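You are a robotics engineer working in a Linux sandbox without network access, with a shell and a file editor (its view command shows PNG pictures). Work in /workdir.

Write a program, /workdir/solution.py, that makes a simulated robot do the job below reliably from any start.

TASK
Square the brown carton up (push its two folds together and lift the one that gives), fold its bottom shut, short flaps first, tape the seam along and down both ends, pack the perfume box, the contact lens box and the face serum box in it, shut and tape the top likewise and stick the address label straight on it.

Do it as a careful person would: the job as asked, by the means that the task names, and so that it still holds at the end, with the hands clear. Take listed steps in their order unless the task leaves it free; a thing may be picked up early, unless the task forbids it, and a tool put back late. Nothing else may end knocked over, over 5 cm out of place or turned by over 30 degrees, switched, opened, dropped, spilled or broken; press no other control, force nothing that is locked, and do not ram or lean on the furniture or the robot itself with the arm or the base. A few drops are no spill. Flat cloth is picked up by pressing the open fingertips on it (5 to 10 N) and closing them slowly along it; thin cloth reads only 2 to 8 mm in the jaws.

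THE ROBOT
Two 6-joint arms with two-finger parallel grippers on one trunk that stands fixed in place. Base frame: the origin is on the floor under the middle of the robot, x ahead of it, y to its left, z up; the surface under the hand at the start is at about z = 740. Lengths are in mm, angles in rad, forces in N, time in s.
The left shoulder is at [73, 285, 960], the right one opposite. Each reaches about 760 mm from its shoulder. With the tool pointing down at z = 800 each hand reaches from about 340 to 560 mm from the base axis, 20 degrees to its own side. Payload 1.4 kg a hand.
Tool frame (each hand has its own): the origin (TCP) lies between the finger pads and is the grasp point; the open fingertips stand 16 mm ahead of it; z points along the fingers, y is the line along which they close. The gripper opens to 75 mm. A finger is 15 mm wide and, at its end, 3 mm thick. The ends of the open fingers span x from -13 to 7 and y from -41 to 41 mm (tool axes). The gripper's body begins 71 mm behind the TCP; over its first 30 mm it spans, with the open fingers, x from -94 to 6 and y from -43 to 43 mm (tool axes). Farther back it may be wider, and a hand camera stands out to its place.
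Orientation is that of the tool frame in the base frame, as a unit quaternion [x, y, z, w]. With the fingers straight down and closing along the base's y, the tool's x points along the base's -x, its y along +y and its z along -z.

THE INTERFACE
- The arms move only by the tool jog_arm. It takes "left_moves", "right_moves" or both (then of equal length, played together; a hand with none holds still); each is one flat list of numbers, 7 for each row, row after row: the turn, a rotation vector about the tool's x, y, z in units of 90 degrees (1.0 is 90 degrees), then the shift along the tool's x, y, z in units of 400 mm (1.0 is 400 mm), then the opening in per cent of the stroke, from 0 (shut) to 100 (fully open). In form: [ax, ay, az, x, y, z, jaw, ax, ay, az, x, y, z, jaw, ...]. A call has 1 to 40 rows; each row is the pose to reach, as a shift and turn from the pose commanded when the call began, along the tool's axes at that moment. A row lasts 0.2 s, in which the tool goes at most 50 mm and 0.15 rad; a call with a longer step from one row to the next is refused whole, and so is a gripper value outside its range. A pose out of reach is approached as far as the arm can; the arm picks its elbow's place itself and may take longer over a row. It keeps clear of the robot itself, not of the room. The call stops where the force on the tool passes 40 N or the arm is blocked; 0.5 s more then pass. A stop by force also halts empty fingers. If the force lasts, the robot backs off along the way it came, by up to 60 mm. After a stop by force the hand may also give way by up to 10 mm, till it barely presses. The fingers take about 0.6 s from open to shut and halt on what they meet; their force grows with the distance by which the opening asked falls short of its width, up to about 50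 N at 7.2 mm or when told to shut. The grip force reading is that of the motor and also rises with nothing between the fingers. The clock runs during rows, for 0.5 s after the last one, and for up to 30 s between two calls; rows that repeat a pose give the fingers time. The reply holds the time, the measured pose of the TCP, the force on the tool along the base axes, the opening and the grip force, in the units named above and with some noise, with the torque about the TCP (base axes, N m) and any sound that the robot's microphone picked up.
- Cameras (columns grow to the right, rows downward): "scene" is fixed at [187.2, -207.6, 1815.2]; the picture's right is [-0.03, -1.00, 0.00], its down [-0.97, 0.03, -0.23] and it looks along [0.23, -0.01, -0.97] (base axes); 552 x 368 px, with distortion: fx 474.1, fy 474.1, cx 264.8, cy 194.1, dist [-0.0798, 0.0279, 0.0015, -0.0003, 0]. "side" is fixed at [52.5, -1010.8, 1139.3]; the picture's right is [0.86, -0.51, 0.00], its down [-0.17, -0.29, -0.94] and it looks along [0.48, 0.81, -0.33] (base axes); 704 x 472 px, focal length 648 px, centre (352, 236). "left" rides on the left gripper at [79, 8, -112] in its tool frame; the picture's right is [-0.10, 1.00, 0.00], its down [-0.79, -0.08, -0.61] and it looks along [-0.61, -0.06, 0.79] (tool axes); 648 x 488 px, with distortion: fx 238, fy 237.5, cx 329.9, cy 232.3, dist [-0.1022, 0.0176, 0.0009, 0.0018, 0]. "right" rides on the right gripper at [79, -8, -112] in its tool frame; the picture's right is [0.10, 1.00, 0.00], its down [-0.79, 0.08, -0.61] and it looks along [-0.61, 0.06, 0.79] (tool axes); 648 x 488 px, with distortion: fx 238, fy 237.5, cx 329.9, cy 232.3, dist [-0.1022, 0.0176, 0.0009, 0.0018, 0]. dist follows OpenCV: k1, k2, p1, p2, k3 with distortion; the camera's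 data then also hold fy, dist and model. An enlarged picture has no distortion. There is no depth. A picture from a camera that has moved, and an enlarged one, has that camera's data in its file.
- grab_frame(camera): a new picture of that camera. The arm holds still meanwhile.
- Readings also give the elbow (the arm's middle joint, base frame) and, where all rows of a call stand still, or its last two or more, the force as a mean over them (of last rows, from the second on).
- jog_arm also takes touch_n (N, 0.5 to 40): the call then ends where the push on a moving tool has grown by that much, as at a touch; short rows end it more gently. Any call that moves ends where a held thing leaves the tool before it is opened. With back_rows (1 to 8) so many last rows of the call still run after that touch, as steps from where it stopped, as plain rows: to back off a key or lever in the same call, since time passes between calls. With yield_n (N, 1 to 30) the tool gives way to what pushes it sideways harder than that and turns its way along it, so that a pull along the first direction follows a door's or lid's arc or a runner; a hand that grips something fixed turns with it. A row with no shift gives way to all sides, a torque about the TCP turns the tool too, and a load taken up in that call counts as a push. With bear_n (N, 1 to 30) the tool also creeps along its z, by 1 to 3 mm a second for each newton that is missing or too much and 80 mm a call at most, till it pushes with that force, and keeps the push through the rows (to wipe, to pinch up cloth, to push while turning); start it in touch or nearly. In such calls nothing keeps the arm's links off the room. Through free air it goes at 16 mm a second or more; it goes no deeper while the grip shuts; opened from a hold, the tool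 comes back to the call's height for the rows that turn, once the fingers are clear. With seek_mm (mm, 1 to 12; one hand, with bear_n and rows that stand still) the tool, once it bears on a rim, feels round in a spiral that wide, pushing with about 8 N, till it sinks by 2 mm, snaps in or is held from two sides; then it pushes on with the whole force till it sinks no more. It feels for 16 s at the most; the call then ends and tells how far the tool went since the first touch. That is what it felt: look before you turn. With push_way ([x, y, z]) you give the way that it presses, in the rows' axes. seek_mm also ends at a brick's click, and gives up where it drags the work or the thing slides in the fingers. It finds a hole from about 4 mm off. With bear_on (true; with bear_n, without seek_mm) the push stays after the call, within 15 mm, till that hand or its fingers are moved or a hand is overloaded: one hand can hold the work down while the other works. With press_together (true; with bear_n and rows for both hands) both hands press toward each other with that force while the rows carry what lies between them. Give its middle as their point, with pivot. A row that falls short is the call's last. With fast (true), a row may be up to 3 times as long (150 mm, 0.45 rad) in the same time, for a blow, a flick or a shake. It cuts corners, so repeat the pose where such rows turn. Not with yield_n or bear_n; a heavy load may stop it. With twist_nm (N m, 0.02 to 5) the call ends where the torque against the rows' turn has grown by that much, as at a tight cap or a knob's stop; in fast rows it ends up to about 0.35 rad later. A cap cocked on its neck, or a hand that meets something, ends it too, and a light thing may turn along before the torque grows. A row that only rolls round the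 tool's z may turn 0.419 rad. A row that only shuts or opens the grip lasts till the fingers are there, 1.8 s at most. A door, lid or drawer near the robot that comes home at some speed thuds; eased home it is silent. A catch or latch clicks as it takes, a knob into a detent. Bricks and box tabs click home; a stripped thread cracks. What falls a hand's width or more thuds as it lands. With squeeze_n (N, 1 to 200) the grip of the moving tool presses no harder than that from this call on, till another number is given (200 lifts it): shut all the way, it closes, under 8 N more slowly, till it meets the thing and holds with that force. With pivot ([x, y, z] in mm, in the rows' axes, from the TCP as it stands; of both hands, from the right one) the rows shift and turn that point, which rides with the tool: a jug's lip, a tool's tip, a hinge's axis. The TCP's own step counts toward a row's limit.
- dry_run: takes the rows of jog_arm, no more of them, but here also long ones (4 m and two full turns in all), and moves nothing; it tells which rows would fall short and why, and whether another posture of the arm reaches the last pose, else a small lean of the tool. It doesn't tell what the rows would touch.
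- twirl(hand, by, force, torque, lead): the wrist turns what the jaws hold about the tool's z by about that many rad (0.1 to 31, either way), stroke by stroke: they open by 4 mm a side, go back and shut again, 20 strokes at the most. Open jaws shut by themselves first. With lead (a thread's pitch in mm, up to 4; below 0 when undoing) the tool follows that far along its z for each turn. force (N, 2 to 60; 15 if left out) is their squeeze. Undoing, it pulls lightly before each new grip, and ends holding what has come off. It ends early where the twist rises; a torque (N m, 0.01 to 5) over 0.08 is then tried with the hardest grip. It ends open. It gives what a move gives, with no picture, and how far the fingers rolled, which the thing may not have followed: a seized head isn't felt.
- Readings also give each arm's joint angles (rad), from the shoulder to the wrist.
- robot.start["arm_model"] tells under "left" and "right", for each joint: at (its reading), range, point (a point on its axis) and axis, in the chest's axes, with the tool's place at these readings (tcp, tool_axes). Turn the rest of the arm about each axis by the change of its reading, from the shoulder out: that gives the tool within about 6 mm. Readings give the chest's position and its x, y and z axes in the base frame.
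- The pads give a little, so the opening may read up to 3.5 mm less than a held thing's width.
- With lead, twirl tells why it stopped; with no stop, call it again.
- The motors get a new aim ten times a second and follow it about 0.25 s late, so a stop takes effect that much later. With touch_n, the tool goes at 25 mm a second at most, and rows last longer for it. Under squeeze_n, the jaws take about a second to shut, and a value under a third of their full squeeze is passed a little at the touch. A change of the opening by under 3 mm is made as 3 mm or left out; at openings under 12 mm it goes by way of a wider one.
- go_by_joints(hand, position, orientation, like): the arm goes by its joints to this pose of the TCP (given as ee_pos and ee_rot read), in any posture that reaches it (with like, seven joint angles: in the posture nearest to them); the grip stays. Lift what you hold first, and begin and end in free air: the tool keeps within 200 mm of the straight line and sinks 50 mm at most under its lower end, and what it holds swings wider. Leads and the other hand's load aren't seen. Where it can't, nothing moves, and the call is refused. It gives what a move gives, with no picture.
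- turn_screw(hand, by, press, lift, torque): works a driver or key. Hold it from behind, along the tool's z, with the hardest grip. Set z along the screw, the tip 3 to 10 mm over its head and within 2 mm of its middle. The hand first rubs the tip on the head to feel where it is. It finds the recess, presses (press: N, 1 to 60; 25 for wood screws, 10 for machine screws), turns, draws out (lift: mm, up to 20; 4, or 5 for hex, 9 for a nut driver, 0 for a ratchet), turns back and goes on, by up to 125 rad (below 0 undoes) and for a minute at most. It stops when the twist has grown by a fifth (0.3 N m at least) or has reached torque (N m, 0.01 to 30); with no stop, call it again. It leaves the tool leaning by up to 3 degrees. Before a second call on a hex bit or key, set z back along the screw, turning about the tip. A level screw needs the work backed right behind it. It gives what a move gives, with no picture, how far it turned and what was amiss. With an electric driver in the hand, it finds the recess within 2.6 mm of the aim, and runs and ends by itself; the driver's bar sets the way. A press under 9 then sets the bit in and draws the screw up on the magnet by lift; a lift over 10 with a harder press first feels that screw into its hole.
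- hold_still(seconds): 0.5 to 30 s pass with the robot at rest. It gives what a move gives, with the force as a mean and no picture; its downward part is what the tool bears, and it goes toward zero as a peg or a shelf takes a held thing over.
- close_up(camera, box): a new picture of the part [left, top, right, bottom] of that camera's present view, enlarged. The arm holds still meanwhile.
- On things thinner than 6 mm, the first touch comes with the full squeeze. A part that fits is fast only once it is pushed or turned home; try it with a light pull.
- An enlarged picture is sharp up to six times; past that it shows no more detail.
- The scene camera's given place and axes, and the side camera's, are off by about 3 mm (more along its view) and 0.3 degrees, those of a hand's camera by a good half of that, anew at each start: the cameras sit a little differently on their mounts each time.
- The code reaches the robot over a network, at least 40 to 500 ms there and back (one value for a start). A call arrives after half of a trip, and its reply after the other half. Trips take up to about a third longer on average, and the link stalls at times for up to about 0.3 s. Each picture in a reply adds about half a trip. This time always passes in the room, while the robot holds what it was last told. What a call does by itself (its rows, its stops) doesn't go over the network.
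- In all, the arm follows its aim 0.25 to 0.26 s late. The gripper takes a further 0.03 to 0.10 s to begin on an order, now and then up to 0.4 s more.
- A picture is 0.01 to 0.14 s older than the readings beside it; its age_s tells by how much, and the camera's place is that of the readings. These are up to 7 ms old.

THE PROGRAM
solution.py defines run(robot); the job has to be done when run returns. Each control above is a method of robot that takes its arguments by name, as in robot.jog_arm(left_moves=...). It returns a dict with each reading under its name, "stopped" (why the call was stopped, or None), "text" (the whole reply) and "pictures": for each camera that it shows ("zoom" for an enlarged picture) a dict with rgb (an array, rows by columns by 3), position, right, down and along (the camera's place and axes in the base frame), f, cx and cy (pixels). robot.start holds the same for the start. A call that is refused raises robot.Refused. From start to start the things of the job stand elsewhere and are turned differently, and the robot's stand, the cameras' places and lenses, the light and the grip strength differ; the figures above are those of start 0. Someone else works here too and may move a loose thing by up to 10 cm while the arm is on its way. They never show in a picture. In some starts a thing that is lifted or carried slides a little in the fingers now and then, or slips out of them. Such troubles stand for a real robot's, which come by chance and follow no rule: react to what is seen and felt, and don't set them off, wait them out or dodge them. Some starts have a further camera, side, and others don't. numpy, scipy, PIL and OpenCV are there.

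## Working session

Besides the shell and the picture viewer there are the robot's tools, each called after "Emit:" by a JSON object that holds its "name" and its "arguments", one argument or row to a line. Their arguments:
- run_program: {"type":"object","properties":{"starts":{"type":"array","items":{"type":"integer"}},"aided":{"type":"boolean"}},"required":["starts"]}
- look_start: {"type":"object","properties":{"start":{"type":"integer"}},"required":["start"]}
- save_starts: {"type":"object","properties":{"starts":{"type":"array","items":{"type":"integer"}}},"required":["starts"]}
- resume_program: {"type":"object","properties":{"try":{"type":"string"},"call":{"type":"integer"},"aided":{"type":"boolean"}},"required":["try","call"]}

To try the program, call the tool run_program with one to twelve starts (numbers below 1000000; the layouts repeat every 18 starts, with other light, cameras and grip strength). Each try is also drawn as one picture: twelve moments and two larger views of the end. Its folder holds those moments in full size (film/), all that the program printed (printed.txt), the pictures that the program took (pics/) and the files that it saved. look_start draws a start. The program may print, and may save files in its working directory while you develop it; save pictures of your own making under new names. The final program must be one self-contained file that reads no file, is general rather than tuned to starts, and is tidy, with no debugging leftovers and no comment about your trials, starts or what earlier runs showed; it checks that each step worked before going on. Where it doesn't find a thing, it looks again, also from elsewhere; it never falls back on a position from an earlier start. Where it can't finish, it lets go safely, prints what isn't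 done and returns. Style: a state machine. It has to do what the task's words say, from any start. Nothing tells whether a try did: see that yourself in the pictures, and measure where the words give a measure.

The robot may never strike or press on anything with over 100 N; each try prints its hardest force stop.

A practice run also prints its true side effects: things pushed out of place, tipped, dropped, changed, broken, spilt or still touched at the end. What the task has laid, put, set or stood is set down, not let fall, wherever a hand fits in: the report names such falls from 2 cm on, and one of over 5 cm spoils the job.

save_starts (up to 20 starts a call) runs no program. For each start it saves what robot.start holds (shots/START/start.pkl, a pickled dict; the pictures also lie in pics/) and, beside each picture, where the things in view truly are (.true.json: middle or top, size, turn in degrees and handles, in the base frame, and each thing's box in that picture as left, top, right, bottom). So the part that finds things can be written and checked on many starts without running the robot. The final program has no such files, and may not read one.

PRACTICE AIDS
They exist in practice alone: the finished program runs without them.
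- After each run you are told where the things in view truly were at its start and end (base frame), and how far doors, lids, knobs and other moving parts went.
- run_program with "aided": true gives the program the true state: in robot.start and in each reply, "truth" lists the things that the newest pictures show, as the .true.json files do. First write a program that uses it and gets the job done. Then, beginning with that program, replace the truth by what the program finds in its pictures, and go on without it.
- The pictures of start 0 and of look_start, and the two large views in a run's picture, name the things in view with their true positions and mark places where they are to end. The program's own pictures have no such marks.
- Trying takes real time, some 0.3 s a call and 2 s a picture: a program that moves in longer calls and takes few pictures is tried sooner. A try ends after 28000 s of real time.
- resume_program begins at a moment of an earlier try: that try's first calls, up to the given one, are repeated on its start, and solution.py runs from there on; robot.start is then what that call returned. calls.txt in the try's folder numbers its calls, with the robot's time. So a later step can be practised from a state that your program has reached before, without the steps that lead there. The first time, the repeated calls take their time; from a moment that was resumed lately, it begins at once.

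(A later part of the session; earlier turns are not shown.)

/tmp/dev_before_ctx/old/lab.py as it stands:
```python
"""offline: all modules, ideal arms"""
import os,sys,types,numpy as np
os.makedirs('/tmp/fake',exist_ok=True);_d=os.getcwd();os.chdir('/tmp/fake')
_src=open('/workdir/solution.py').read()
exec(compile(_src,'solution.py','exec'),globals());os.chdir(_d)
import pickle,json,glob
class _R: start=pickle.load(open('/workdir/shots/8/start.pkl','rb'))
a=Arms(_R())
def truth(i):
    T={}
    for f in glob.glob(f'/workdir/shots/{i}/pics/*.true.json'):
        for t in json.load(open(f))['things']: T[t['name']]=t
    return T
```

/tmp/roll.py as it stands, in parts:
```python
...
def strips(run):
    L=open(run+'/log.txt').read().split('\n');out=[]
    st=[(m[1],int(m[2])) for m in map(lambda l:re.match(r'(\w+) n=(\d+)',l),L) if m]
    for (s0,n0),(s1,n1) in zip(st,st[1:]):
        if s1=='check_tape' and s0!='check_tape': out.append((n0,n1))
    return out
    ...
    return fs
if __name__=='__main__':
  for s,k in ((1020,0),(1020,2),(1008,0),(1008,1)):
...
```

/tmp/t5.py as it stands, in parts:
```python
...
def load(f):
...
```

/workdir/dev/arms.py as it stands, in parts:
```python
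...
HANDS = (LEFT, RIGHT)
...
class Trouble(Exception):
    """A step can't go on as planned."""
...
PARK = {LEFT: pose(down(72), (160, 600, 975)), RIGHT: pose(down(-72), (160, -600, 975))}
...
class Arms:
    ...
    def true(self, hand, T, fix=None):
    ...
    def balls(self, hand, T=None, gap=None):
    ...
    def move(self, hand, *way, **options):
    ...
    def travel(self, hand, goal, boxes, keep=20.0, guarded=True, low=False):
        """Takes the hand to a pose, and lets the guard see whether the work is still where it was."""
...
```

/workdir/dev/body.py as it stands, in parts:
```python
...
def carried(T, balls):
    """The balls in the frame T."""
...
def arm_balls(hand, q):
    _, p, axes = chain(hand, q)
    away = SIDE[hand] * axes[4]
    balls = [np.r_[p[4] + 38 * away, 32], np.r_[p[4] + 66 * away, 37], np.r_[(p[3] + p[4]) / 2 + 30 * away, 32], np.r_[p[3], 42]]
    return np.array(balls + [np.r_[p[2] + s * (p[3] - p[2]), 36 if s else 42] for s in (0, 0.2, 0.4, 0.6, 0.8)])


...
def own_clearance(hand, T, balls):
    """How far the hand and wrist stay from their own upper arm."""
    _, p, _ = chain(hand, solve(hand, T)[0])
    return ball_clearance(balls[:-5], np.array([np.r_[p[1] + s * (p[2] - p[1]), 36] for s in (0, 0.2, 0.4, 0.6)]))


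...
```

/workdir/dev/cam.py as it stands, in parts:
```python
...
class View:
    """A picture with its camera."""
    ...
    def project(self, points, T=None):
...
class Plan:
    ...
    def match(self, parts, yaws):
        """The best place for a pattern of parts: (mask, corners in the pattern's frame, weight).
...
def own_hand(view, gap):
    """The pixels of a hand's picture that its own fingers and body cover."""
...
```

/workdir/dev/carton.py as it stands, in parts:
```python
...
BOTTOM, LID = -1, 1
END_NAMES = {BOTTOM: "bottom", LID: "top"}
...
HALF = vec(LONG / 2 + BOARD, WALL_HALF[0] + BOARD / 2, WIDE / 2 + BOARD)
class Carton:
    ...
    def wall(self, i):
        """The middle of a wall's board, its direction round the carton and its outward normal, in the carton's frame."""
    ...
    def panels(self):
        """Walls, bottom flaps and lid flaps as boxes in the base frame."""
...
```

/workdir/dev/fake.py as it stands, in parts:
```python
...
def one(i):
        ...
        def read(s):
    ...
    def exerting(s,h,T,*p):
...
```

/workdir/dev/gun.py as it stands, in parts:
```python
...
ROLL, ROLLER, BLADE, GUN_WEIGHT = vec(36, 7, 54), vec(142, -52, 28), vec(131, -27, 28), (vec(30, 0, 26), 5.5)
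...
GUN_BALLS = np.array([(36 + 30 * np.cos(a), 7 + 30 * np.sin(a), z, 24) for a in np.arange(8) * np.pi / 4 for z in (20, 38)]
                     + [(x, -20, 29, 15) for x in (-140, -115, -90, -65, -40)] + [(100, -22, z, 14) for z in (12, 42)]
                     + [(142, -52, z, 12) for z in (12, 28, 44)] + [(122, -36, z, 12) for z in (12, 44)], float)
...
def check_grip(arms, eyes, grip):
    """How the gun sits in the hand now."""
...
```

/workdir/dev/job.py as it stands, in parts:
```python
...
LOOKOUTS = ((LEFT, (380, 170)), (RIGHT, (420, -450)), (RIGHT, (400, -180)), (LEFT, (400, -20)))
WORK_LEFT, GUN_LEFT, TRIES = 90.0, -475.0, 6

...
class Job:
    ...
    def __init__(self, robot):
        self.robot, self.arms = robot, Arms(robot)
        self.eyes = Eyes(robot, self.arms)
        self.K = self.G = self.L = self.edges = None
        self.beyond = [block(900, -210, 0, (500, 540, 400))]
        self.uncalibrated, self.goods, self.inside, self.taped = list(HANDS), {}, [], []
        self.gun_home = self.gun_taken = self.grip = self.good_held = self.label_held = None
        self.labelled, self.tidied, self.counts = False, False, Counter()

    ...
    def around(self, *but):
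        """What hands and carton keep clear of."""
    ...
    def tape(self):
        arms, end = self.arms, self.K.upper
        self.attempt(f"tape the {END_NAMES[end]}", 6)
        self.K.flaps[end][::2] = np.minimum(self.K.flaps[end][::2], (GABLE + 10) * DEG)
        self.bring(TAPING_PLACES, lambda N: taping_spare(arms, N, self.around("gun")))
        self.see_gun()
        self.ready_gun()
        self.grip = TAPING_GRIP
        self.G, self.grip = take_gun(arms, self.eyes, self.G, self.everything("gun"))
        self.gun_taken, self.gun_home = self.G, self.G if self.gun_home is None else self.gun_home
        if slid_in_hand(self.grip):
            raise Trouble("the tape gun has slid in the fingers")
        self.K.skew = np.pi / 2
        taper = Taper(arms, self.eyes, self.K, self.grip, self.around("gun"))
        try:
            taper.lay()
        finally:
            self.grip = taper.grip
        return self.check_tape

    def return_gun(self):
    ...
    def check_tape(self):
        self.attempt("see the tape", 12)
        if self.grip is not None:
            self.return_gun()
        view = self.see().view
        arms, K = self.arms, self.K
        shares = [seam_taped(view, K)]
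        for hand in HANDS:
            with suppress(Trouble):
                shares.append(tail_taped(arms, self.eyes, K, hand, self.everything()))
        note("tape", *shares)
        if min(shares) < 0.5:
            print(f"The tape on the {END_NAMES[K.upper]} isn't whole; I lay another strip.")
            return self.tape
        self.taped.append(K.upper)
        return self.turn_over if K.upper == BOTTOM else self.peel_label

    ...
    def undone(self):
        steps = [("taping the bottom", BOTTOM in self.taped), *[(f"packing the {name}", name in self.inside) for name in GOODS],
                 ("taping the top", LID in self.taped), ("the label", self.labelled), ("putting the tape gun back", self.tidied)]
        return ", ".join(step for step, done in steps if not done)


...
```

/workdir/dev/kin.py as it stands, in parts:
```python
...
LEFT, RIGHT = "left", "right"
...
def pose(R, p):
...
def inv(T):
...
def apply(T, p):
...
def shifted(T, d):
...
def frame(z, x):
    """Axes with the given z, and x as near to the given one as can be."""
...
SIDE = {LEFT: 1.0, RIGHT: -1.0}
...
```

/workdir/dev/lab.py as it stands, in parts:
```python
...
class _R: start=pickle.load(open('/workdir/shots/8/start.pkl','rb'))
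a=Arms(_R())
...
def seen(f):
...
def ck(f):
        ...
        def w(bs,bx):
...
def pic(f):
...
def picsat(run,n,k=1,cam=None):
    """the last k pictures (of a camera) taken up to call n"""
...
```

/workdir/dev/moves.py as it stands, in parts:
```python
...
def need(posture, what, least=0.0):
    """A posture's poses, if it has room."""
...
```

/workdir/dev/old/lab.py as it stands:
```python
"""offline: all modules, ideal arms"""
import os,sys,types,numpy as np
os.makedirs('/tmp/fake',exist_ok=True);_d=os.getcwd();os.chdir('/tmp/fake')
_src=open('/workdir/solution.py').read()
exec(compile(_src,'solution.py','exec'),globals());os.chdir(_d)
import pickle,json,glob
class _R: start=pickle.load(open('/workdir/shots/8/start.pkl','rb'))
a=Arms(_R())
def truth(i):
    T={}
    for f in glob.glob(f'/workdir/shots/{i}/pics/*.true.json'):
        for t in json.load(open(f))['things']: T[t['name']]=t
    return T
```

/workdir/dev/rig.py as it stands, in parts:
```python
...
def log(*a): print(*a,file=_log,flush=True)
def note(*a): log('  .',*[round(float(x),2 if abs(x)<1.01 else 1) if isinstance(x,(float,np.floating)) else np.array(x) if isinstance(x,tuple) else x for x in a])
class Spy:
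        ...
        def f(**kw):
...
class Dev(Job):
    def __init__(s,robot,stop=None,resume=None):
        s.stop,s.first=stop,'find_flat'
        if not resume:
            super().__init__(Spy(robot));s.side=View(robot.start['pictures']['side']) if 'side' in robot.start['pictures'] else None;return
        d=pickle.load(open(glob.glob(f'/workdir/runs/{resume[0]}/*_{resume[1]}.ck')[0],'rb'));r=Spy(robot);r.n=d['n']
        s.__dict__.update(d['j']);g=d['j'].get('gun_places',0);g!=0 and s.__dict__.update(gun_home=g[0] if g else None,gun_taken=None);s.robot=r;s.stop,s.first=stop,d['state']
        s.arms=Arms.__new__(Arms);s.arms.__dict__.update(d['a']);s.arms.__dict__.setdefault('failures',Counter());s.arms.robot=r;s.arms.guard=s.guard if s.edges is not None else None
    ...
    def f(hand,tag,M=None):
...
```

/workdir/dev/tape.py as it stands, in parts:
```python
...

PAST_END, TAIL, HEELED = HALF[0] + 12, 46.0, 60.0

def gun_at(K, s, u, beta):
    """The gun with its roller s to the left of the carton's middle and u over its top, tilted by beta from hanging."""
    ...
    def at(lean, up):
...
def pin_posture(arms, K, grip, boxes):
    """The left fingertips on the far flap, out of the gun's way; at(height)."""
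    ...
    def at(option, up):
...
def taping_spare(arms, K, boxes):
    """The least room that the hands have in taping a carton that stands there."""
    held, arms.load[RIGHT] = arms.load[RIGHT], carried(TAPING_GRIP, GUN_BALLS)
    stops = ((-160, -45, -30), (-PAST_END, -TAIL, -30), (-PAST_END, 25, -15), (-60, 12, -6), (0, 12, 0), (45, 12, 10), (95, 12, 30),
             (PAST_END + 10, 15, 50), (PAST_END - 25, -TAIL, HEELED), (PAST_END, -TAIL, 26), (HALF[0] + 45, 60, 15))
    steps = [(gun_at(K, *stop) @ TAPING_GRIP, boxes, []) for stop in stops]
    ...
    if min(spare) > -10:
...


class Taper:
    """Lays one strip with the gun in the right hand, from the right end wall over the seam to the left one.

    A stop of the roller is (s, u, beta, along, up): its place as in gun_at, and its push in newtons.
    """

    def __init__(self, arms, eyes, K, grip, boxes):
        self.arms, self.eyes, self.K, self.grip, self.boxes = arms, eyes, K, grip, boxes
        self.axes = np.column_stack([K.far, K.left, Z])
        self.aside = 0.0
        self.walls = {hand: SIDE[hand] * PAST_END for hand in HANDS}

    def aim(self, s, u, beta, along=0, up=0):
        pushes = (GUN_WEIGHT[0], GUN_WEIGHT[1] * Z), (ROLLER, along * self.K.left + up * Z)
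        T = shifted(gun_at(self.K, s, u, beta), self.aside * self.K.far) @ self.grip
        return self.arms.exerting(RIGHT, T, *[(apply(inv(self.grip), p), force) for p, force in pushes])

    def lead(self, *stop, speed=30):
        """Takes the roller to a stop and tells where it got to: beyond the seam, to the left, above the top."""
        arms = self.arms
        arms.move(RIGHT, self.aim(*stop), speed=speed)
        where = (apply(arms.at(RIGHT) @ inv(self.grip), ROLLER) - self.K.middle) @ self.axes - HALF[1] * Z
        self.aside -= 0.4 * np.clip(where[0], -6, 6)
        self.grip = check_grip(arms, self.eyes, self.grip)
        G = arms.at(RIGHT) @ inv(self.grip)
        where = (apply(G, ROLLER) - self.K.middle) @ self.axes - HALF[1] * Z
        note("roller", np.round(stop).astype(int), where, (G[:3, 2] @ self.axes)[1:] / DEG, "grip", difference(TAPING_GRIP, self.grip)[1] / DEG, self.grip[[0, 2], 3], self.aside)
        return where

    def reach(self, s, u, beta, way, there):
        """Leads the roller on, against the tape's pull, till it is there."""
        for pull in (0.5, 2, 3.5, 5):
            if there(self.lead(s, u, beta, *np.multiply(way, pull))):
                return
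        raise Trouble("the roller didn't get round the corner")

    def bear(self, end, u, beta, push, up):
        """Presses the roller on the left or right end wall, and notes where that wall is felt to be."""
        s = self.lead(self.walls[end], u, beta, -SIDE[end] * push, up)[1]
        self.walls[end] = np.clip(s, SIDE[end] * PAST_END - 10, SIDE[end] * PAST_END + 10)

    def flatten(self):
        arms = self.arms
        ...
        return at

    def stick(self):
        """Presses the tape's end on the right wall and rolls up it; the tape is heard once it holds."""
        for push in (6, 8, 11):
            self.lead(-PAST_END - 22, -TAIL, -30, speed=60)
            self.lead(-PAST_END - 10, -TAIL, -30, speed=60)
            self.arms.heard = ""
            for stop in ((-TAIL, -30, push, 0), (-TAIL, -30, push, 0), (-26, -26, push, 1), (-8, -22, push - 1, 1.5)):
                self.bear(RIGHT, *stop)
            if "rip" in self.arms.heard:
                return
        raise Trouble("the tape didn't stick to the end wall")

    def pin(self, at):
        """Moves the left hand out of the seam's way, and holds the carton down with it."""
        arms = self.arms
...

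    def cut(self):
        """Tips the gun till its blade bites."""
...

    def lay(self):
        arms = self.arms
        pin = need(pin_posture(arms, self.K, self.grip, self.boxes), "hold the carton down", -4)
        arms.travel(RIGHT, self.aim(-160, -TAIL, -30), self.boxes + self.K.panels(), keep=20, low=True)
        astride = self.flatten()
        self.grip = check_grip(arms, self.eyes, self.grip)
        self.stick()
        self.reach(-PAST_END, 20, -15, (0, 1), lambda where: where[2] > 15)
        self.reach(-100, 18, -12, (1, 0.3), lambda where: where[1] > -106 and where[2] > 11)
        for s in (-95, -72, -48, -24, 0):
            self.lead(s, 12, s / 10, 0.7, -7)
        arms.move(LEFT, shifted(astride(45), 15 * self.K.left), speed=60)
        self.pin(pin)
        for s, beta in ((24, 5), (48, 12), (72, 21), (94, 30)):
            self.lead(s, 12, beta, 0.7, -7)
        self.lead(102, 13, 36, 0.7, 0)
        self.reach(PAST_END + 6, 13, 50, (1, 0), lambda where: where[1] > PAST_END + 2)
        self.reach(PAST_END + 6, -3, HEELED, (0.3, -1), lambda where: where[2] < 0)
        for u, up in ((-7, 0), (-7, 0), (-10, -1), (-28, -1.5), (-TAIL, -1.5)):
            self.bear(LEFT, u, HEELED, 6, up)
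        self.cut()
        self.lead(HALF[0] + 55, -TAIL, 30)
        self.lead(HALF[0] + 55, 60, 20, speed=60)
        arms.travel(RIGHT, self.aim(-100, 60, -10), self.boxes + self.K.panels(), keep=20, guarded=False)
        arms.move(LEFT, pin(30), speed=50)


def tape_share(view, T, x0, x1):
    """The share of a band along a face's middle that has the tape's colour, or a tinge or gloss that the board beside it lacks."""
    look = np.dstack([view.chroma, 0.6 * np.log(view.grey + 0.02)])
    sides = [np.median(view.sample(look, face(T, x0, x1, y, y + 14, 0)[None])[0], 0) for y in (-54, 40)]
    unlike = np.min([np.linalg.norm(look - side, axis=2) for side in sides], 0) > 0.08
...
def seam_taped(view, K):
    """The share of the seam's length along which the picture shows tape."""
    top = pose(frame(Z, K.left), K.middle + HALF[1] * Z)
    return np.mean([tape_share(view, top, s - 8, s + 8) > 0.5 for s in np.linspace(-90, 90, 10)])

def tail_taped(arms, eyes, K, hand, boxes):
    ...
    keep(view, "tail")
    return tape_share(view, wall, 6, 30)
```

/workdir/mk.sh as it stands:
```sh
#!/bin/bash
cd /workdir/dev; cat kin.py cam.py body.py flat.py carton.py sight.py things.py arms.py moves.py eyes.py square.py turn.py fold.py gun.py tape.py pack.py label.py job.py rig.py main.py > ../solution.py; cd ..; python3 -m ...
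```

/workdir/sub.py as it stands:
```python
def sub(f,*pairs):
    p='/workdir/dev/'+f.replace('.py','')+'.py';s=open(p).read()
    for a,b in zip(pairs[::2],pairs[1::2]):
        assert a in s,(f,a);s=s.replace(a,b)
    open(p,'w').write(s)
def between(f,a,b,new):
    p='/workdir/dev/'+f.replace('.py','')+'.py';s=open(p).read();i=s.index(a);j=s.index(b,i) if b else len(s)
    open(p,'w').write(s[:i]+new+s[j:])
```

View /tmp/a.png

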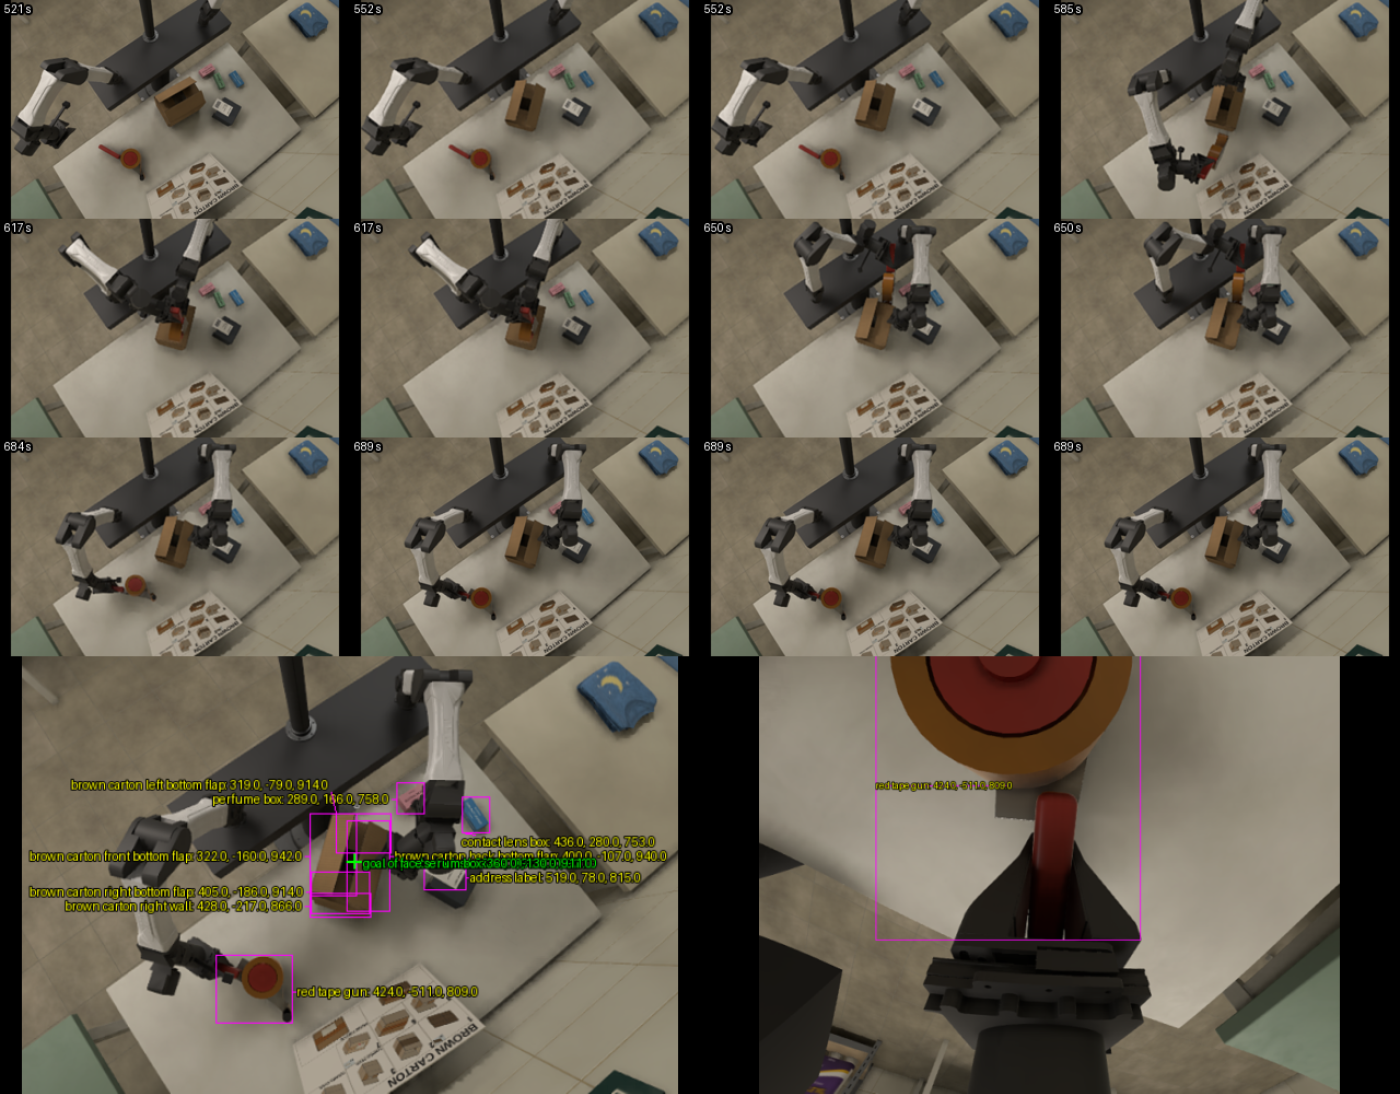

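```bash
cd /workdir && ls runs/093_start2013/film; cat > /tmp/e2.py <<'E'
exec(open('dev/lab.py').read())
run='runs/091_start2013'
J=ck(f'{run}/check_tape_451.ck');K=J.K;A=J.arms
d=pickle.load(open(f'{run}/check_tape_451.ck','rb'));v=d['e']['lens']['scene']
im=cv2.imread(sorted(glob.glob('runs/093_start2013/film/*650s.png'))[0])[:,:,::-1];print(im.shape,v.size)
k=5*v.size[0]/im.shape[1];im=cv2.resize((255*(im/255.)**.6).astype(np.uint8),None,fx=k,fy=k,interpolation=cv2.INTER_CUBIC)
P=pin_posture(A,K,J.grip,J.around('gun'));A.load[RIGHT]=carried(J.grip,GUN_BALLS)
for B,c in((A.balls(LEFT,P.at(0),0)[-9:],(0,255,0)),(A.balls(RIGHT,gun_at(K,119,-46,44)@J.grip,22)[-21:-16],(0,255,255))):
    for b in B:
        p=(v.project(b[:3])+.5)*5;cv2.circle(im,(int(p[0]),int(p[1])),int(5*b[3]*v.f[0]/np.linalg.norm(b[:3]-v.T[:3,3])),c,1)
cv2.imwrite('/tmp/a.png',im[0:1000,900:2100,::-1])
E
python3 /tmp/e2.py
```

```text
00_521s.png
01_552s.png
02_552s.png
03_585s.png
04_617s.png
05_617s.png
06_650s.png
07_650s.png
08_684s.png
09_689s.png
10_689s.png
11_689s.png
(400, 640, 3) (552, 368)
```

View /tmp/a.png

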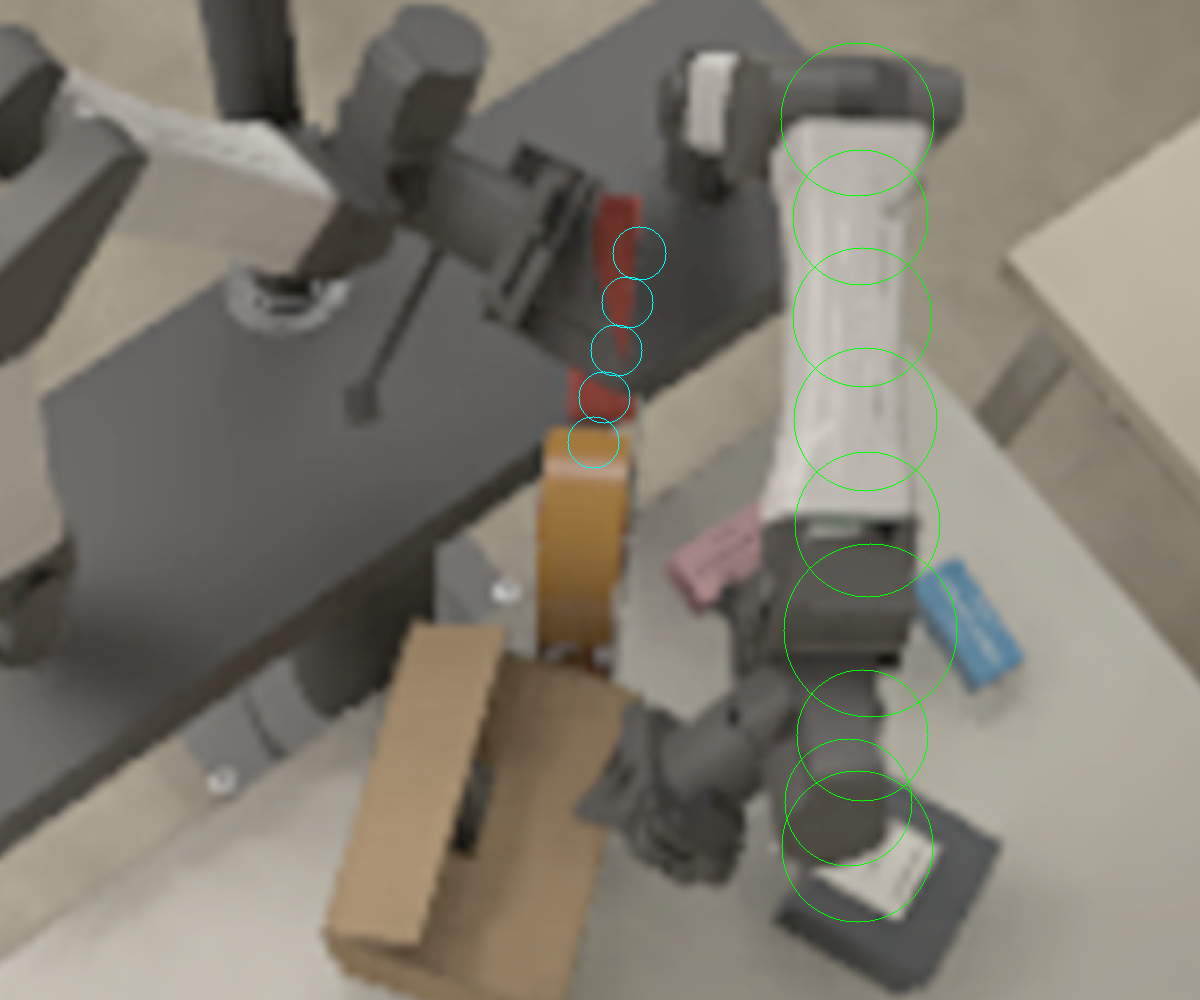

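```bash
cd /workdir && cat > /tmp/e2.py <<'E'
exec(open('/tmp/roll.py').read().split("if __name__")[0])
ims=[]
for run in sorted(glob.glob('runs/090_*')):
    L=open(run+'/log.txt').read().split('\n')
    tails=sorted(int(f.split('/v')[-1][:3]) for f in glob.glob(run+'/v*_tail.png'));sees=[n-1 for n in tails if n-1 not in tails]
    for (n0,n1),k in zip(strips(run),sees):
        i=next(k for k,l in enumerate(L) if l.startswith(f'check_tape n={n1} '));f=max(k for k in range(i) if '. flat ' in L[k])
        snd=''.join(w[0] for l in L[f:i] for w in re.findall('rip|snap|pin',l))
        S,K=seen(f'{run}/see{k:03d}.pkl');v=S.view;top=pose(frame(Z,K.left),K.middle+HALF[1]*Z)
        g=np.stack(np.meshgrid(np.arange(-125,125,.66),np.arange(-60,60,.66),[0]),-1)[:,:,0];p=v.project(apply(top,g.reshape(-1,3))).reshape(*g.shape[:2],2).astype(np.float32)
        im=(255*(cv2.remap(v.rgb,p,None,cv2.INTER_LINEAR)/255.)**.7).astype(np.uint8)
        sh=[tape_share(v,top,s-5,s+5) for s in np.linspace(-95,95,20)]
        cv2.putText(im,f'{run[14:]} {snd} {min(sh):.2f}',(3,14),0,.5,(0,255,255),1);ims.append(im)
ims+=[np.zeros_like(ims[0])]*(-len(ims)%4)
cv2.imwrite('/tmp/a.png',np.vstack([np.hstack(ims[i:i+4]) for i in range(0,len(ims),4)])[:,:,::-1])
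E
python3 /tmp/e2.py
```

```text
(no output)
```

View /tmp/a.png

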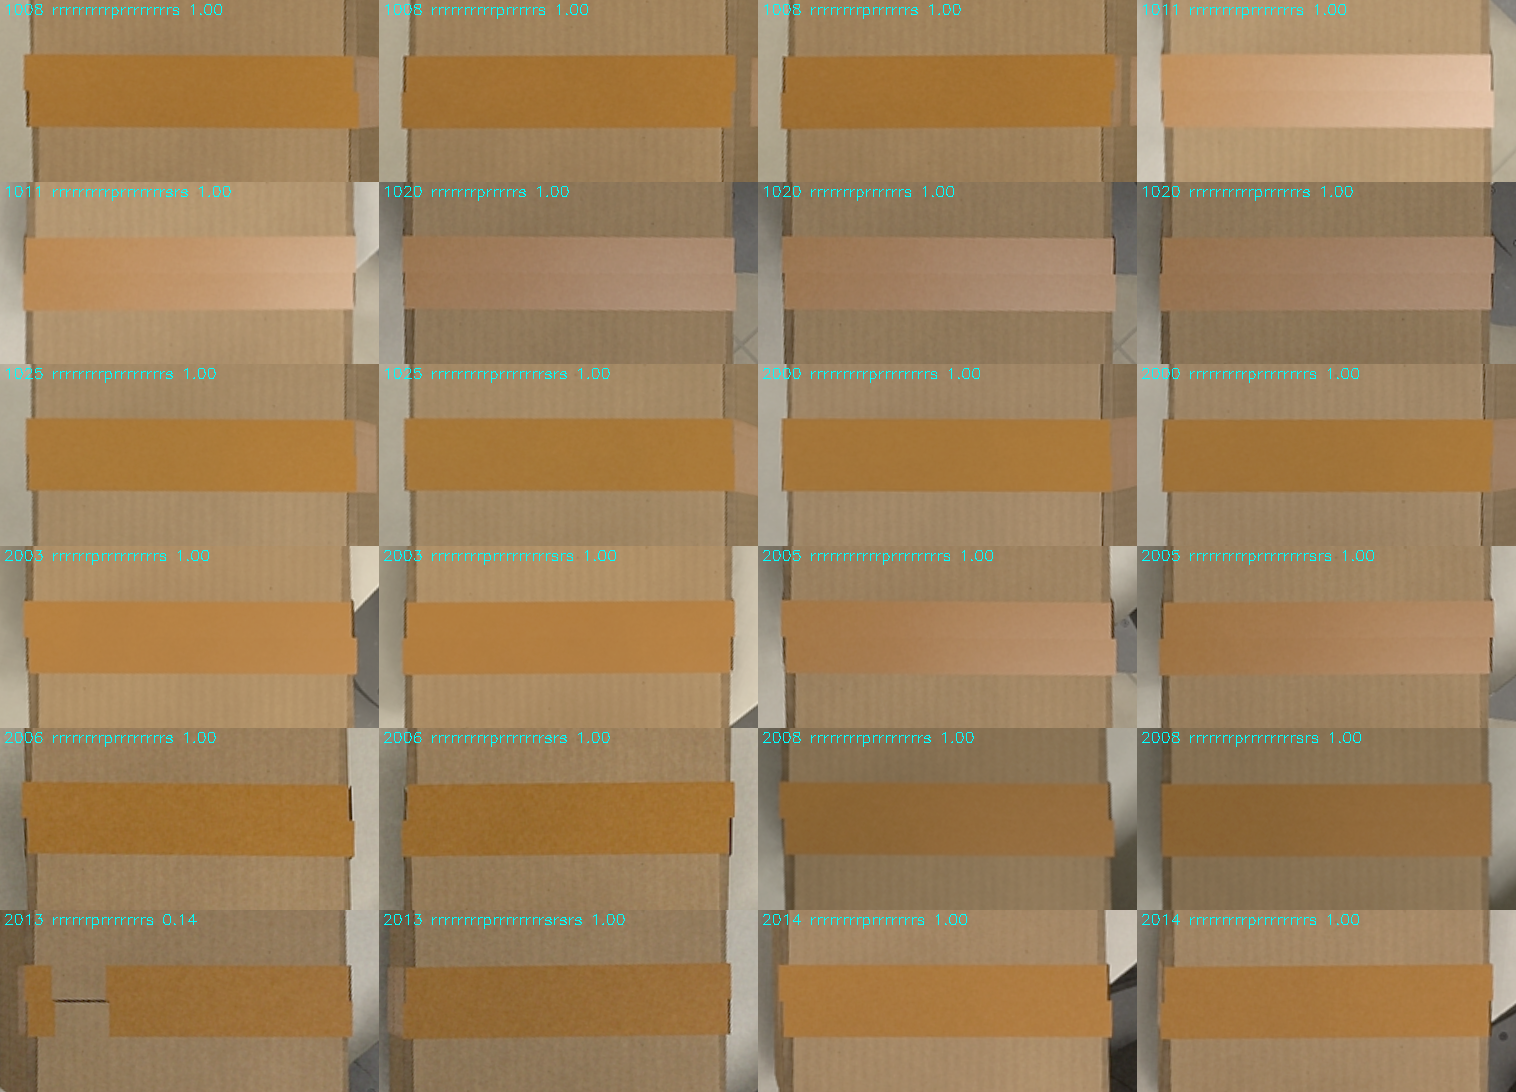

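```bash
cd /workdir && cat > /tmp/e2.py <<'E'
exec(open('/tmp/roll.py').read().split("if __name__")[0])
ims=[]
for run in sorted(glob.glob('runs/090_*')):
    L=open(run+'/log.txt').read().split('\n')
    st=[(m[1],int(m[2])) for m in map(lambda l:re.match(r'(\w+) n=(\d+)',l),L) if m]
    for (s0,n0),(s1,n1) in zip(st,st[1:]):
        if s0!='check_tape': continue
        J=ck(f'{run}/{s1}_{n1}.ck');K=J.K;A=J.arms;d=pickle.load(open(f'{run}/{s1}_{n1}.ck','rb'))
        for h in HANDS:
            f=picsat(run,n1,1,h)[0];mount=d['e']['mount'][h];D=pic(f);T=A.true(h,View(D,white=np.ones(3)).T@inv(mount));v=View(D,T@mount);v.mount=mount;v.hidden=own_hand(v,75)
            own=SIDE[h]*K.left;wall=pose(frame(own,-Z),K.middle+HALF[0]*own+HALF[1]*Z)
            y,x=np.meshgrid(np.arange(-50,50,.78),np.arange(-20,110,.78));g=np.stack([x,y,0*x],-1);p=v.project(apply(wall,g.reshape(-1,3))).reshape(*g.shape[:2],2).astype(np.float32)
            im=(255*(cv2.remap(v.rgb,p,None,cv2.INTER_LINEAR)/255.)**.7).astype(np.uint8)
            for u in (0,25,50): im[int((u+20)/.78),:12]=(0,255,0)
            cv2.putText(im,f'{run[14:]}{h[0]} {tape_share(v,wall,10,34):.1f}',(3,160),0,.5,(0,255,255),1);ims.append(im)
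ims+=[np.zeros_like(ims[0])]*(-len(ims)%12)
cv2.imwrite('/tmp/a.png',np.vstack([np.hstack(ims[i:i+12]) for i in range(0,len(ims),12)])[:,:,::-1])
E
python3 /tmp/e2.py
```

```text
(no output)
```

View /tmp/a.png

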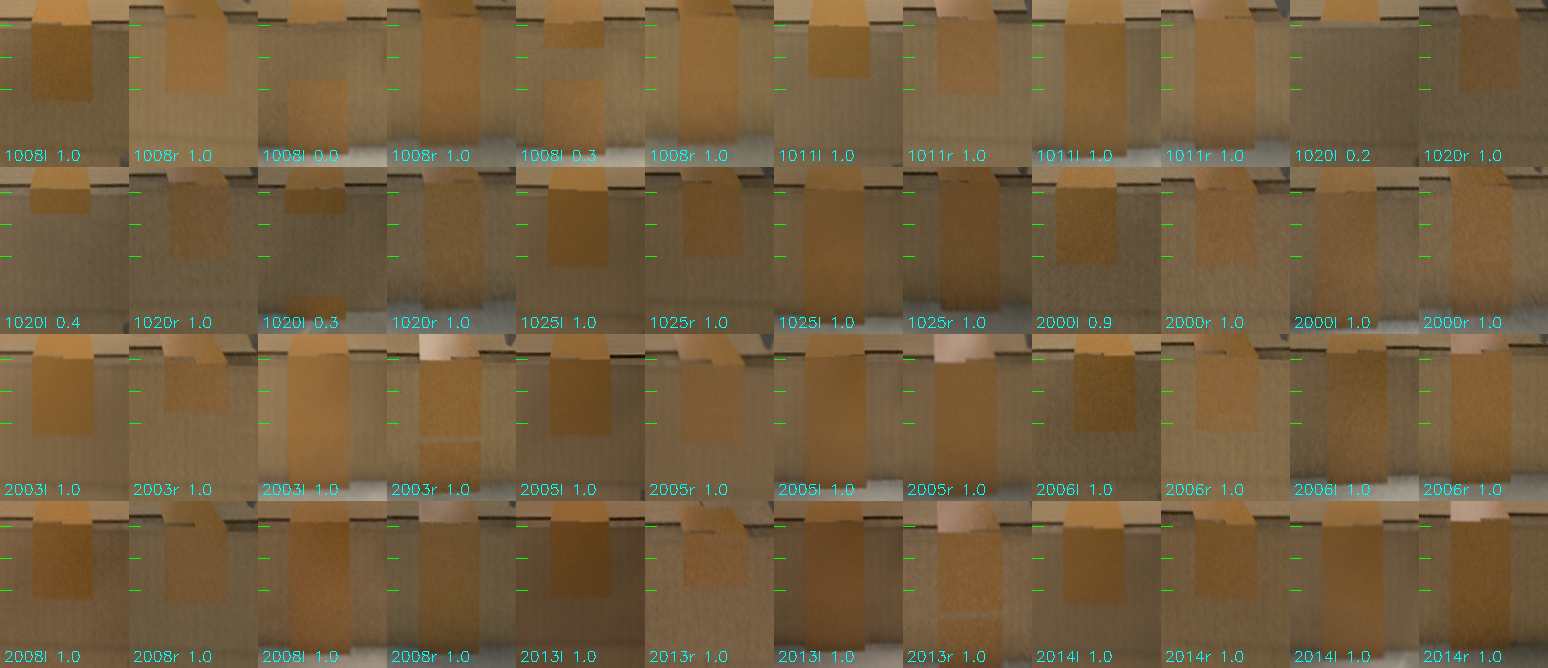

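```bash
cd /workdir && cat > /tmp/e.py <<'E'
from sub import *
sub('body','''    return np.array(balls + [np.r_[p[2] + s * (p[3] - p[2]), 36 if s else 42] for s in (0, 0.2, 0.4, 0.6, 0.8)])''',
'''    forearm = [np.r_[p[2] + s * (p[3] - p[2]), 36] for s in (0.2, 0.4, 0.6, 0.8)]
    return np.array(balls + forearm + [np.r_[p[2] + side * axes[2], 42] for side in (-20, 20)])''','balls[:-5]','balls[:-6]')
between('tape','class Taper:','    def flatten(self):','''class Taper:
    """Lays one strip with the gun in the right hand, from the right end wall over the seam to the left one.

    A stop of the roller is (s, u, beta, along, up): its place as in gun_at, and its push in newtons.
    The soft arm pushes as hard as meant only where it is aimed right, so the aim follows the faces as the roller feels them.
    """

    def __init__(self, arms, eyes, K, grip, boxes):
        self.arms, self.eyes, self.K, self.grip, self.boxes = arms, eyes, K, grip, boxes
        self.axes = np.column_stack([K.far, K.left, Z])
        self.aside = self.top = 0.0
        self.walls = {end: SIDE[end] * PAST_END for end in (LEFT, RIGHT)}

    def aim(self, s, u, beta, along=0, up=0):
        pushes = (GUN_WEIGHT[0], GUN_WEIGHT[1] * Z), (ROLLER, along * self.K.left + up * Z)
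        T = shifted(gun_at(self.K, s, u + self.top, beta), self.aside * self.K.far) @ self.grip
        return self.arms.exerting(RIGHT, T, *[(apply(inv(self.grip), p), force) for p, force in pushes])

    def roller(self):
        """Where the roller is: beyond the seam, to the left, above the top."""
        return (apply(self.arms.at(RIGHT) @ inv(self.grip), ROLLER) - self.K.middle) @ self.axes - (HALF[1] + self.top) * Z

    def lead(self, *stop, speed=30):
        """Takes the roller to a stop and tells where it got to."""
        self.arms.move(RIGHT, self.aim(*stop), speed=speed)
        self.aside -= 0.4 * np.clip(self.roller()[0], -6, 6)
        self.grip = check_grip(self.arms, self.eyes, self.grip)
        note("roller", np.round(stop).astype(int), self.roller(), round(self.top), round(self.aside))
        return self.roller()

    def reach(self, s, u, beta, way, there):
        """Leads the roller on, against the tape's pull, till it is there."""
        for pull in (0.5, 2, 3.5, 5):
            if there(self.lead(s, u, beta, *np.multiply(way, pull))):
                return
        raise Trouble("the roller didn't get round the corner")

    def on_wall(self, end, u, beta, push, up):
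        """Presses the roller on an end wall. Tells how far that was from where it was taken to be."""
        before, drawn = self.walls[end], SIDE[end] * PAST_END
        self.walls[end] = np.clip(self.lead(before, u, beta, -SIDE[end] * push, up)[1], drawn - 16, drawn + 10)
        return self.walls[end] - before

    def on_top(self, s, beta):
        """The same for the top."""
        before = self.top
        self.top = np.clip(before + self.lead(s, 12, beta, 0.7, -7)[2] - 12, -12, 10)
        return self.top - before

    def meet(self, press, *stop):
        """Repeats the first press on a face till the aim is right."""
        for _ in range(3):
            aside = self.aside
            if abs(press(*stop)) < 2:
                return
            self.aside = aside

''')
between('tape','    def stick(self):','    def pin(self','''    def stick(self):
        """Presses the tape's end on the right wall and rolls up it; the tape is heard once it holds."""
        for push in (6, 8, 11):
            self.lead(-PAST_END - 22, -START, -30, speed=60)
            self.lead(-PAST_END - 10, -START, -30, speed=60)
            self.arms.heard = ""
            self.meet(self.on_wall, RIGHT, -START, -30, push, 0)
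            for stop in ((-40, -28, push, 1), (-24, -26, push, 1), (-10, -22, push - 1, 1.5)):
                self.on_wall(RIGHT, *stop)
            if "rip" in self.arms.heard:
                return
        raise Trouble("the tape didn't stick to the end wall")

''')
between('tape','    def lay(self):','def tape_share','''    def lay(self):
        arms, near = self.arms, self.boxes + self.K.panels()
        pin = need(pin_posture(arms, self.K, self.grip, self.boxes), "hold the carton down", -10)
        arms.travel(RIGHT, self.aim(-160, -START, -30), near, keep=20, low=True)
        astride = self.flatten()
        self.grip = check_grip(arms, self.eyes, self.grip)
        self.stick()
        self.reach(-PAST_END, 20, -15, (0, 1), lambda where: where[2] > 15)
        self.reach(-100, 18, -12, (1, 0.3), lambda where: where[1] > -106 and where[2] > 11)
        self.meet(self.on_top, -98, -10)
        for s in (-85, -68, -48, -24, 0):
            self.on_top(s, s / 10)
        arms.move(LEFT, shifted(astride(45), 15 * self.K.left), speed=60)
        self.pin(pin)
        for s, beta in ((24, 5), (48, 12), (72, 21), (92, 30)):
            self.on_top(s, beta)
        self.lead(102, 13, 36, 0.7, 0)
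        self.reach(PAST_END + 6, 13, 50, (1, 0), lambda where: where[1] > PAST_END + 2)
        self.reach(PAST_END + 6, -3, HEELED, (0.7, -1), lambda where: where[2] < 0)
        self.meet(self.on_wall, LEFT, -8, HEELED, 6, 0)
        for u in (-28, -TAIL):
            self.on_wall(LEFT, u, HEELED, 6, -1.5)
        self.cut()
        self.lead(self.walls[LEFT] + 28, -TAIL, 26)
        arms.move(LEFT, pin(30), speed=50)
        with suppress(Trouble):
            arms.travel(LEFT, PARK[LEFT], self.boxes + self.K.panels(), guarded=False)
        self.lead(self.walls[LEFT] + 28, 60, 15, speed=60)


''')
sub('tape','''        arms, near = self.arms, self.boxes + self.K.panels()
''','''        arms = self.arms
''','-START, -30), near, keep=20','-START, -30), self.boxes + self.K.panels(), keep=20',
'PAST_END, TAIL, HEELED = HALF[0] + 12, 46.0, 60.0','PAST_END, START, TAIL, HEELED = HALF[0] + 12, 53.0, 46.0, 60.0',
'((-160, -45, -30), (-PAST_END, -TAIL, -30),','((-160, -START, -30), (-PAST_END, -START, -30),',
'(HALF[0] + 45, 60, 15))','(PAST_END + 28, 60, 15))',
'''    """The share of the seam's length along which the picture shows tape."""''','''    """The share of tape on the piece of the seam that shows least of it."""''',
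'np.mean([tape_share(view, top, s - 8, s + 8) > 0.5 for s in np.linspace(-90, 90, 10)])','min(tape_share(view, top, s - 5, s + 5) for s in range(-95, 96, 10))',
'wall, 6, 30)','wall, 10, 34)')
sub('job','''        if min(shares) < 0.5:
            print(f"The tape on the {END_NAMES[K.upper]} isn't whole; I lay another strip.")
            return self.tape
        self.taped.append(K.upper)
''','''        if min(shares) < 0.7 and self.counts["strips", K.upper] < STRIPS:
            print(f"The tape on the {END_NAMES[K.upper]} isn't whole; I lay another strip.")
            return self.tape
        self.taped[K.upper] = min(shares) >= 0.7
''','''            self.grip = taper.grip
        return self.check_tape''','''            self.grip = taper.grip
        self.counts["strips", end] += 1
        return self.check_tape''','list(HANDS), {}, [], []','list(HANDS), {}, [], {}','WORK_LEFT, GUN_LEFT, TRIES = 90.0, -475.0, 6','WORK_LEFT, GUN_LEFT, TRIES, STRIPS = 90.0, -475.0, 6, 4',
'BOTTOM in self.taped)','self.taped.get(BOTTOM))','LID in self.taped)','self.taped.get(LID))','''{END_NAMES[end]}", 6)''','''{END_NAMES[end]}", 9)''','"see the tape", 12','"see the tape", 16')
sub('rig',"s.robot=r;s.stop,s.first=stop,d['state']","s.robot=r;s.stop,s.first=stop,d['state'];s.taped=dict.fromkeys(s.taped,True)")
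E
PYTHONPATH=. python3 /tmp/e.py; ./mk.sh;  cat > /tmp/e2.py <<'E'
exec(open('dev/lab.py').read())
for f in sorted(glob.glob('runs/090_*/check_tape_*.ck')):
    J=ck(f);A=J.arms;A.load[RIGHT]=carried(J.grip,GUN_BALLS);P=pin_posture(A,J.K,J.grip,J.around('gun'));print(round(J.K.yaw),P.at.args[0],round(P.spare),round(taping_spare(A,J.K,J.around('gun'))),end=' | ')
E
python3 /tmp/e2.py; cat dev/fake.py | head -75
```

```text
42 (20, 45, 45, -45) 15 3 | 43 (20, 45, 45, -45) 15 5 | 42 (20, 45, 45, -45) 15 3 | 44 (20, 45, 45, -45) 15 5 | 42 (20, 45, 45, -45) 15 1 | 42 (20, 45, 45, -45) 15 5 | 43 (20, 45, 45, -45) 15 4 | 42 (20, 45, 45, -45) 15 5 | 42 (20, 45, 45, -70) 15 0 | 43 (20, 45, 45, -45) 15 5 | 42 (20, 45, 45, -45) 15 5 | 42 (20, 45, 45, -45) 15 5 | 43 (20, 45, 45, -45) 15 5 | 38 (40, 45, 45, -70) 13 -3 | 38 (20, 45, 60, -70) 15 5 | 38 (20, 45, 45, -45) 15 3 | 39 (20, 45, 45, -70) 15 4 | 38 (20, 45, 45, -45) 15 5 | 39 (20, 45, 45, -70) 15 5 | 38 (20, 45, 45, -45) 15 5 | 39 (40, 45, 45, -45) 15 5 | 37 (20, 45, 45, -45) 15 5 | 39 (20, 45, 45, -70) 15 3 | 37 (20, 45, 45, -45) 15 4 | #!/usr/bin/env python3
"""fake.py layouts...: the whole job on an ideal kinematic robot; perception is stubbed."""
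import sys,os
from multiprocessing import Pool
def one(i):
    os.system(f'rm -rf /tmp/fake{i}');os.makedirs(f'/tmp/fake{i}',exist_ok=True);os.chdir(f'/tmp/fake{i}')
    G={'__name__':'sol_'};exec(compile(open('/workdir/solution.py').read(),'solution.py','exec'),G);globals().update(G)
    import json
    T={t['name']:t for f in glob.glob(f'/workdir/shots/{i}/pics/*.true.json') for t in json.load(open(f))['things']}
    S=pickle.load(open(f'/workdir/shots/{i}/start.pkl','rb'));v=View(S['pictures']['scene'])
    N=('front','right','back','left');names=['brown carton']+[f'brown carton {n} wall' for n in N[1:]]+[f'brown carton {n} {w} flap' for w in('bottom','top') for n in N]
    A,B=(np.array(x,float) for x in zip(*[(b[0][:3,3],T[k]['centre']) for b,k in zip(opened(np.eye(4)).panels(),names) if k in T]))
    a0,b0=A-A.mean(0),B-B.mean(0);yaw=np.arctan2((a0[:,0]*b0[:,1]-a0[:,1]*b0[:,0]).sum(),(a0[:,:2]*b0[:,:2]).sum());R=rot(Z,yaw);C=pose(R,(*(B.mean(0)-R@A.mean(0))[:2],TABLE))
    guns={9:(481,-605,8),13:(440,-480,15),14:(430,-500,0),17:(476,-691,12),16:(464,-441,30)}
    class Fake:
        class Refused(Exception): pass
        start=S
        def read(s):
            r={'stopped':None,'text':'heard: rip snap'*0,'time':round(s.t,1)}
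            for h,T in s.T.items(): r[h+'_ee_pos']=T[:3,3];r[h+'_ee_rot']=Rot.from_matrix(T[:3,:3]).as_quat();r[h+'_finger_gap']=s.gap[h];r[h+'_wrist_force']=[0,0,0]
            return r
        def jog_arm(s,**k):
            for h in s.T:
                if h+'_moves' in k:
                    rows=np.reshape(k[h+'_moves'],(-1,7));T0=last=s.T[h]
                    for r in rows:
                        T=T0@pose(Rot.from_rotvec(r[:3]*np.pi/2).as_matrix(),r[3:6]*400);d,an=apart(T,last);last=T;assert d<=50 and an<=.15,(d,an)
                    s.T[h]=T;q=k.get('squeeze_n',200);s.gap[h]=max(rows[-1,6]*.75,2*s.job.goods[s.job.good_held[0]][1][1] if q==8 else 2 if q<200 else 0)
            s.t+=.2*len(rows)+.7;return s.read()
        def hold_still(s,seconds): s.t+=seconds;return s.read()
    edges=table_edges(v);G['table_edges']=lambda v:edges;G['HANDLE_GAP']=(-1,80);G['fit_gun']=lambda v,g,*a:(g,1);G['fit_grip']=lambda v,g,*a:(g,1);G['fit_good']=lambda v,n,b:(b,1)
    G['seam_taped']=G['tail_taped']=G['label_slant']=lambda *a:1;G['shows']=lambda v,m,p:(float(p[0,2]>800 or p[:,0].min()>edges[0] and p[:,1].max()<edges[1]),1);G['keep']=lambda *a:0;G['bare_table']=lambda v:0
    G['packed']=lambda *a:list(GOODS)[:len(J.inside)+1]
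    G['guess_label']=lambda v:None;G['coloured']=lambda *a:1
    Eyes.look=Eyes.zoom=lambda *a:v;Arms.heard=property(lambda s:'rip snap',lambda s,x:0)
    ex=Arms.exerting
    def exerting(s,h,T,*p):
        f=sys._getframe()
        while f:
            if f.f_code.co_name=='choose' or f.f_code.co_name.endswith('_spare'): return ex(s,h,T,*p)
            f=f.f_back
        if s.solve(h,ex(s,h,T,*p))[1]<0: raise Trouble('loaded aim out of reach')
        return T
    Arms.exerting=exerting;Taper.reach=lambda s,*a:s.lead(*a[:3])
    class Off(Dev):
        def see(s,*a,**k): s.park();return Sight.__new__(Sight)
        def guard(s): pass
        def shot(s,t): pass
        def see_flat(s): s.park();s.K=s.K or opened(C)
        def calibrate(s): return s.survey
        def see_gun(s):
            s.park()
            if s.G is None: s.G=pose(rot(Z,guns[i][2]*DEG+1e-9),(*guns[i][:2],TABLE)) if i in guns else guess_gun(v)
        def see_label(s): t=T['address label'];s.L=pose(rot(Z,(t['yaw']+90)*DEG+1e-9),t['centre'])
        def see_good(s,n): s.park();t=T[n];s.goods.setdefault(n,(pose(rot(Z,t['yaw']*DEG),t['centre']),GOODS[n][1]/2))
        def recover(s,*a): return None
    Sight.view=v
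    nd=G['need']
    def need_(p,what,least=0.):
        if p.spare<least: log('!! need',what,round(p.spare),p.at and p.at.args)
        return nd(p,what,least)
    G['need']=need_
    F=Fake();J=F.job=Off(F);F.T={h:J.arms.sent[h].copy() for h in HANDS};F.gap={h:75 for h in HANDS};F.t=0
    try: J.run()
    except Exception: log('!!',traceback.format_exc()[-600:])
    L=open('log.txt').read().split('\n')
    if os.environ.get('V'): return '\n'.join(l for l in L if not l.startswith(('  . fold','  . roller','  . swing','  . long','  . short')))
    return f'{i} cpu {time.process_time():.0f} sim {F.t:.0f} '+' | '.join(l.replace('  . ','') for l in L if l.startswith('!!') or l.startswith(('  . place','  . gun goal','  . aside')) and float(l.split()[-1])<0)
with Pool(min(os.cpu_count(),9),maxtasksperchild=1) as p:
    for r in p.imap(one,[int(x) for x in sys.argv[1:]] or range(18)): print(r,flush=True)
```

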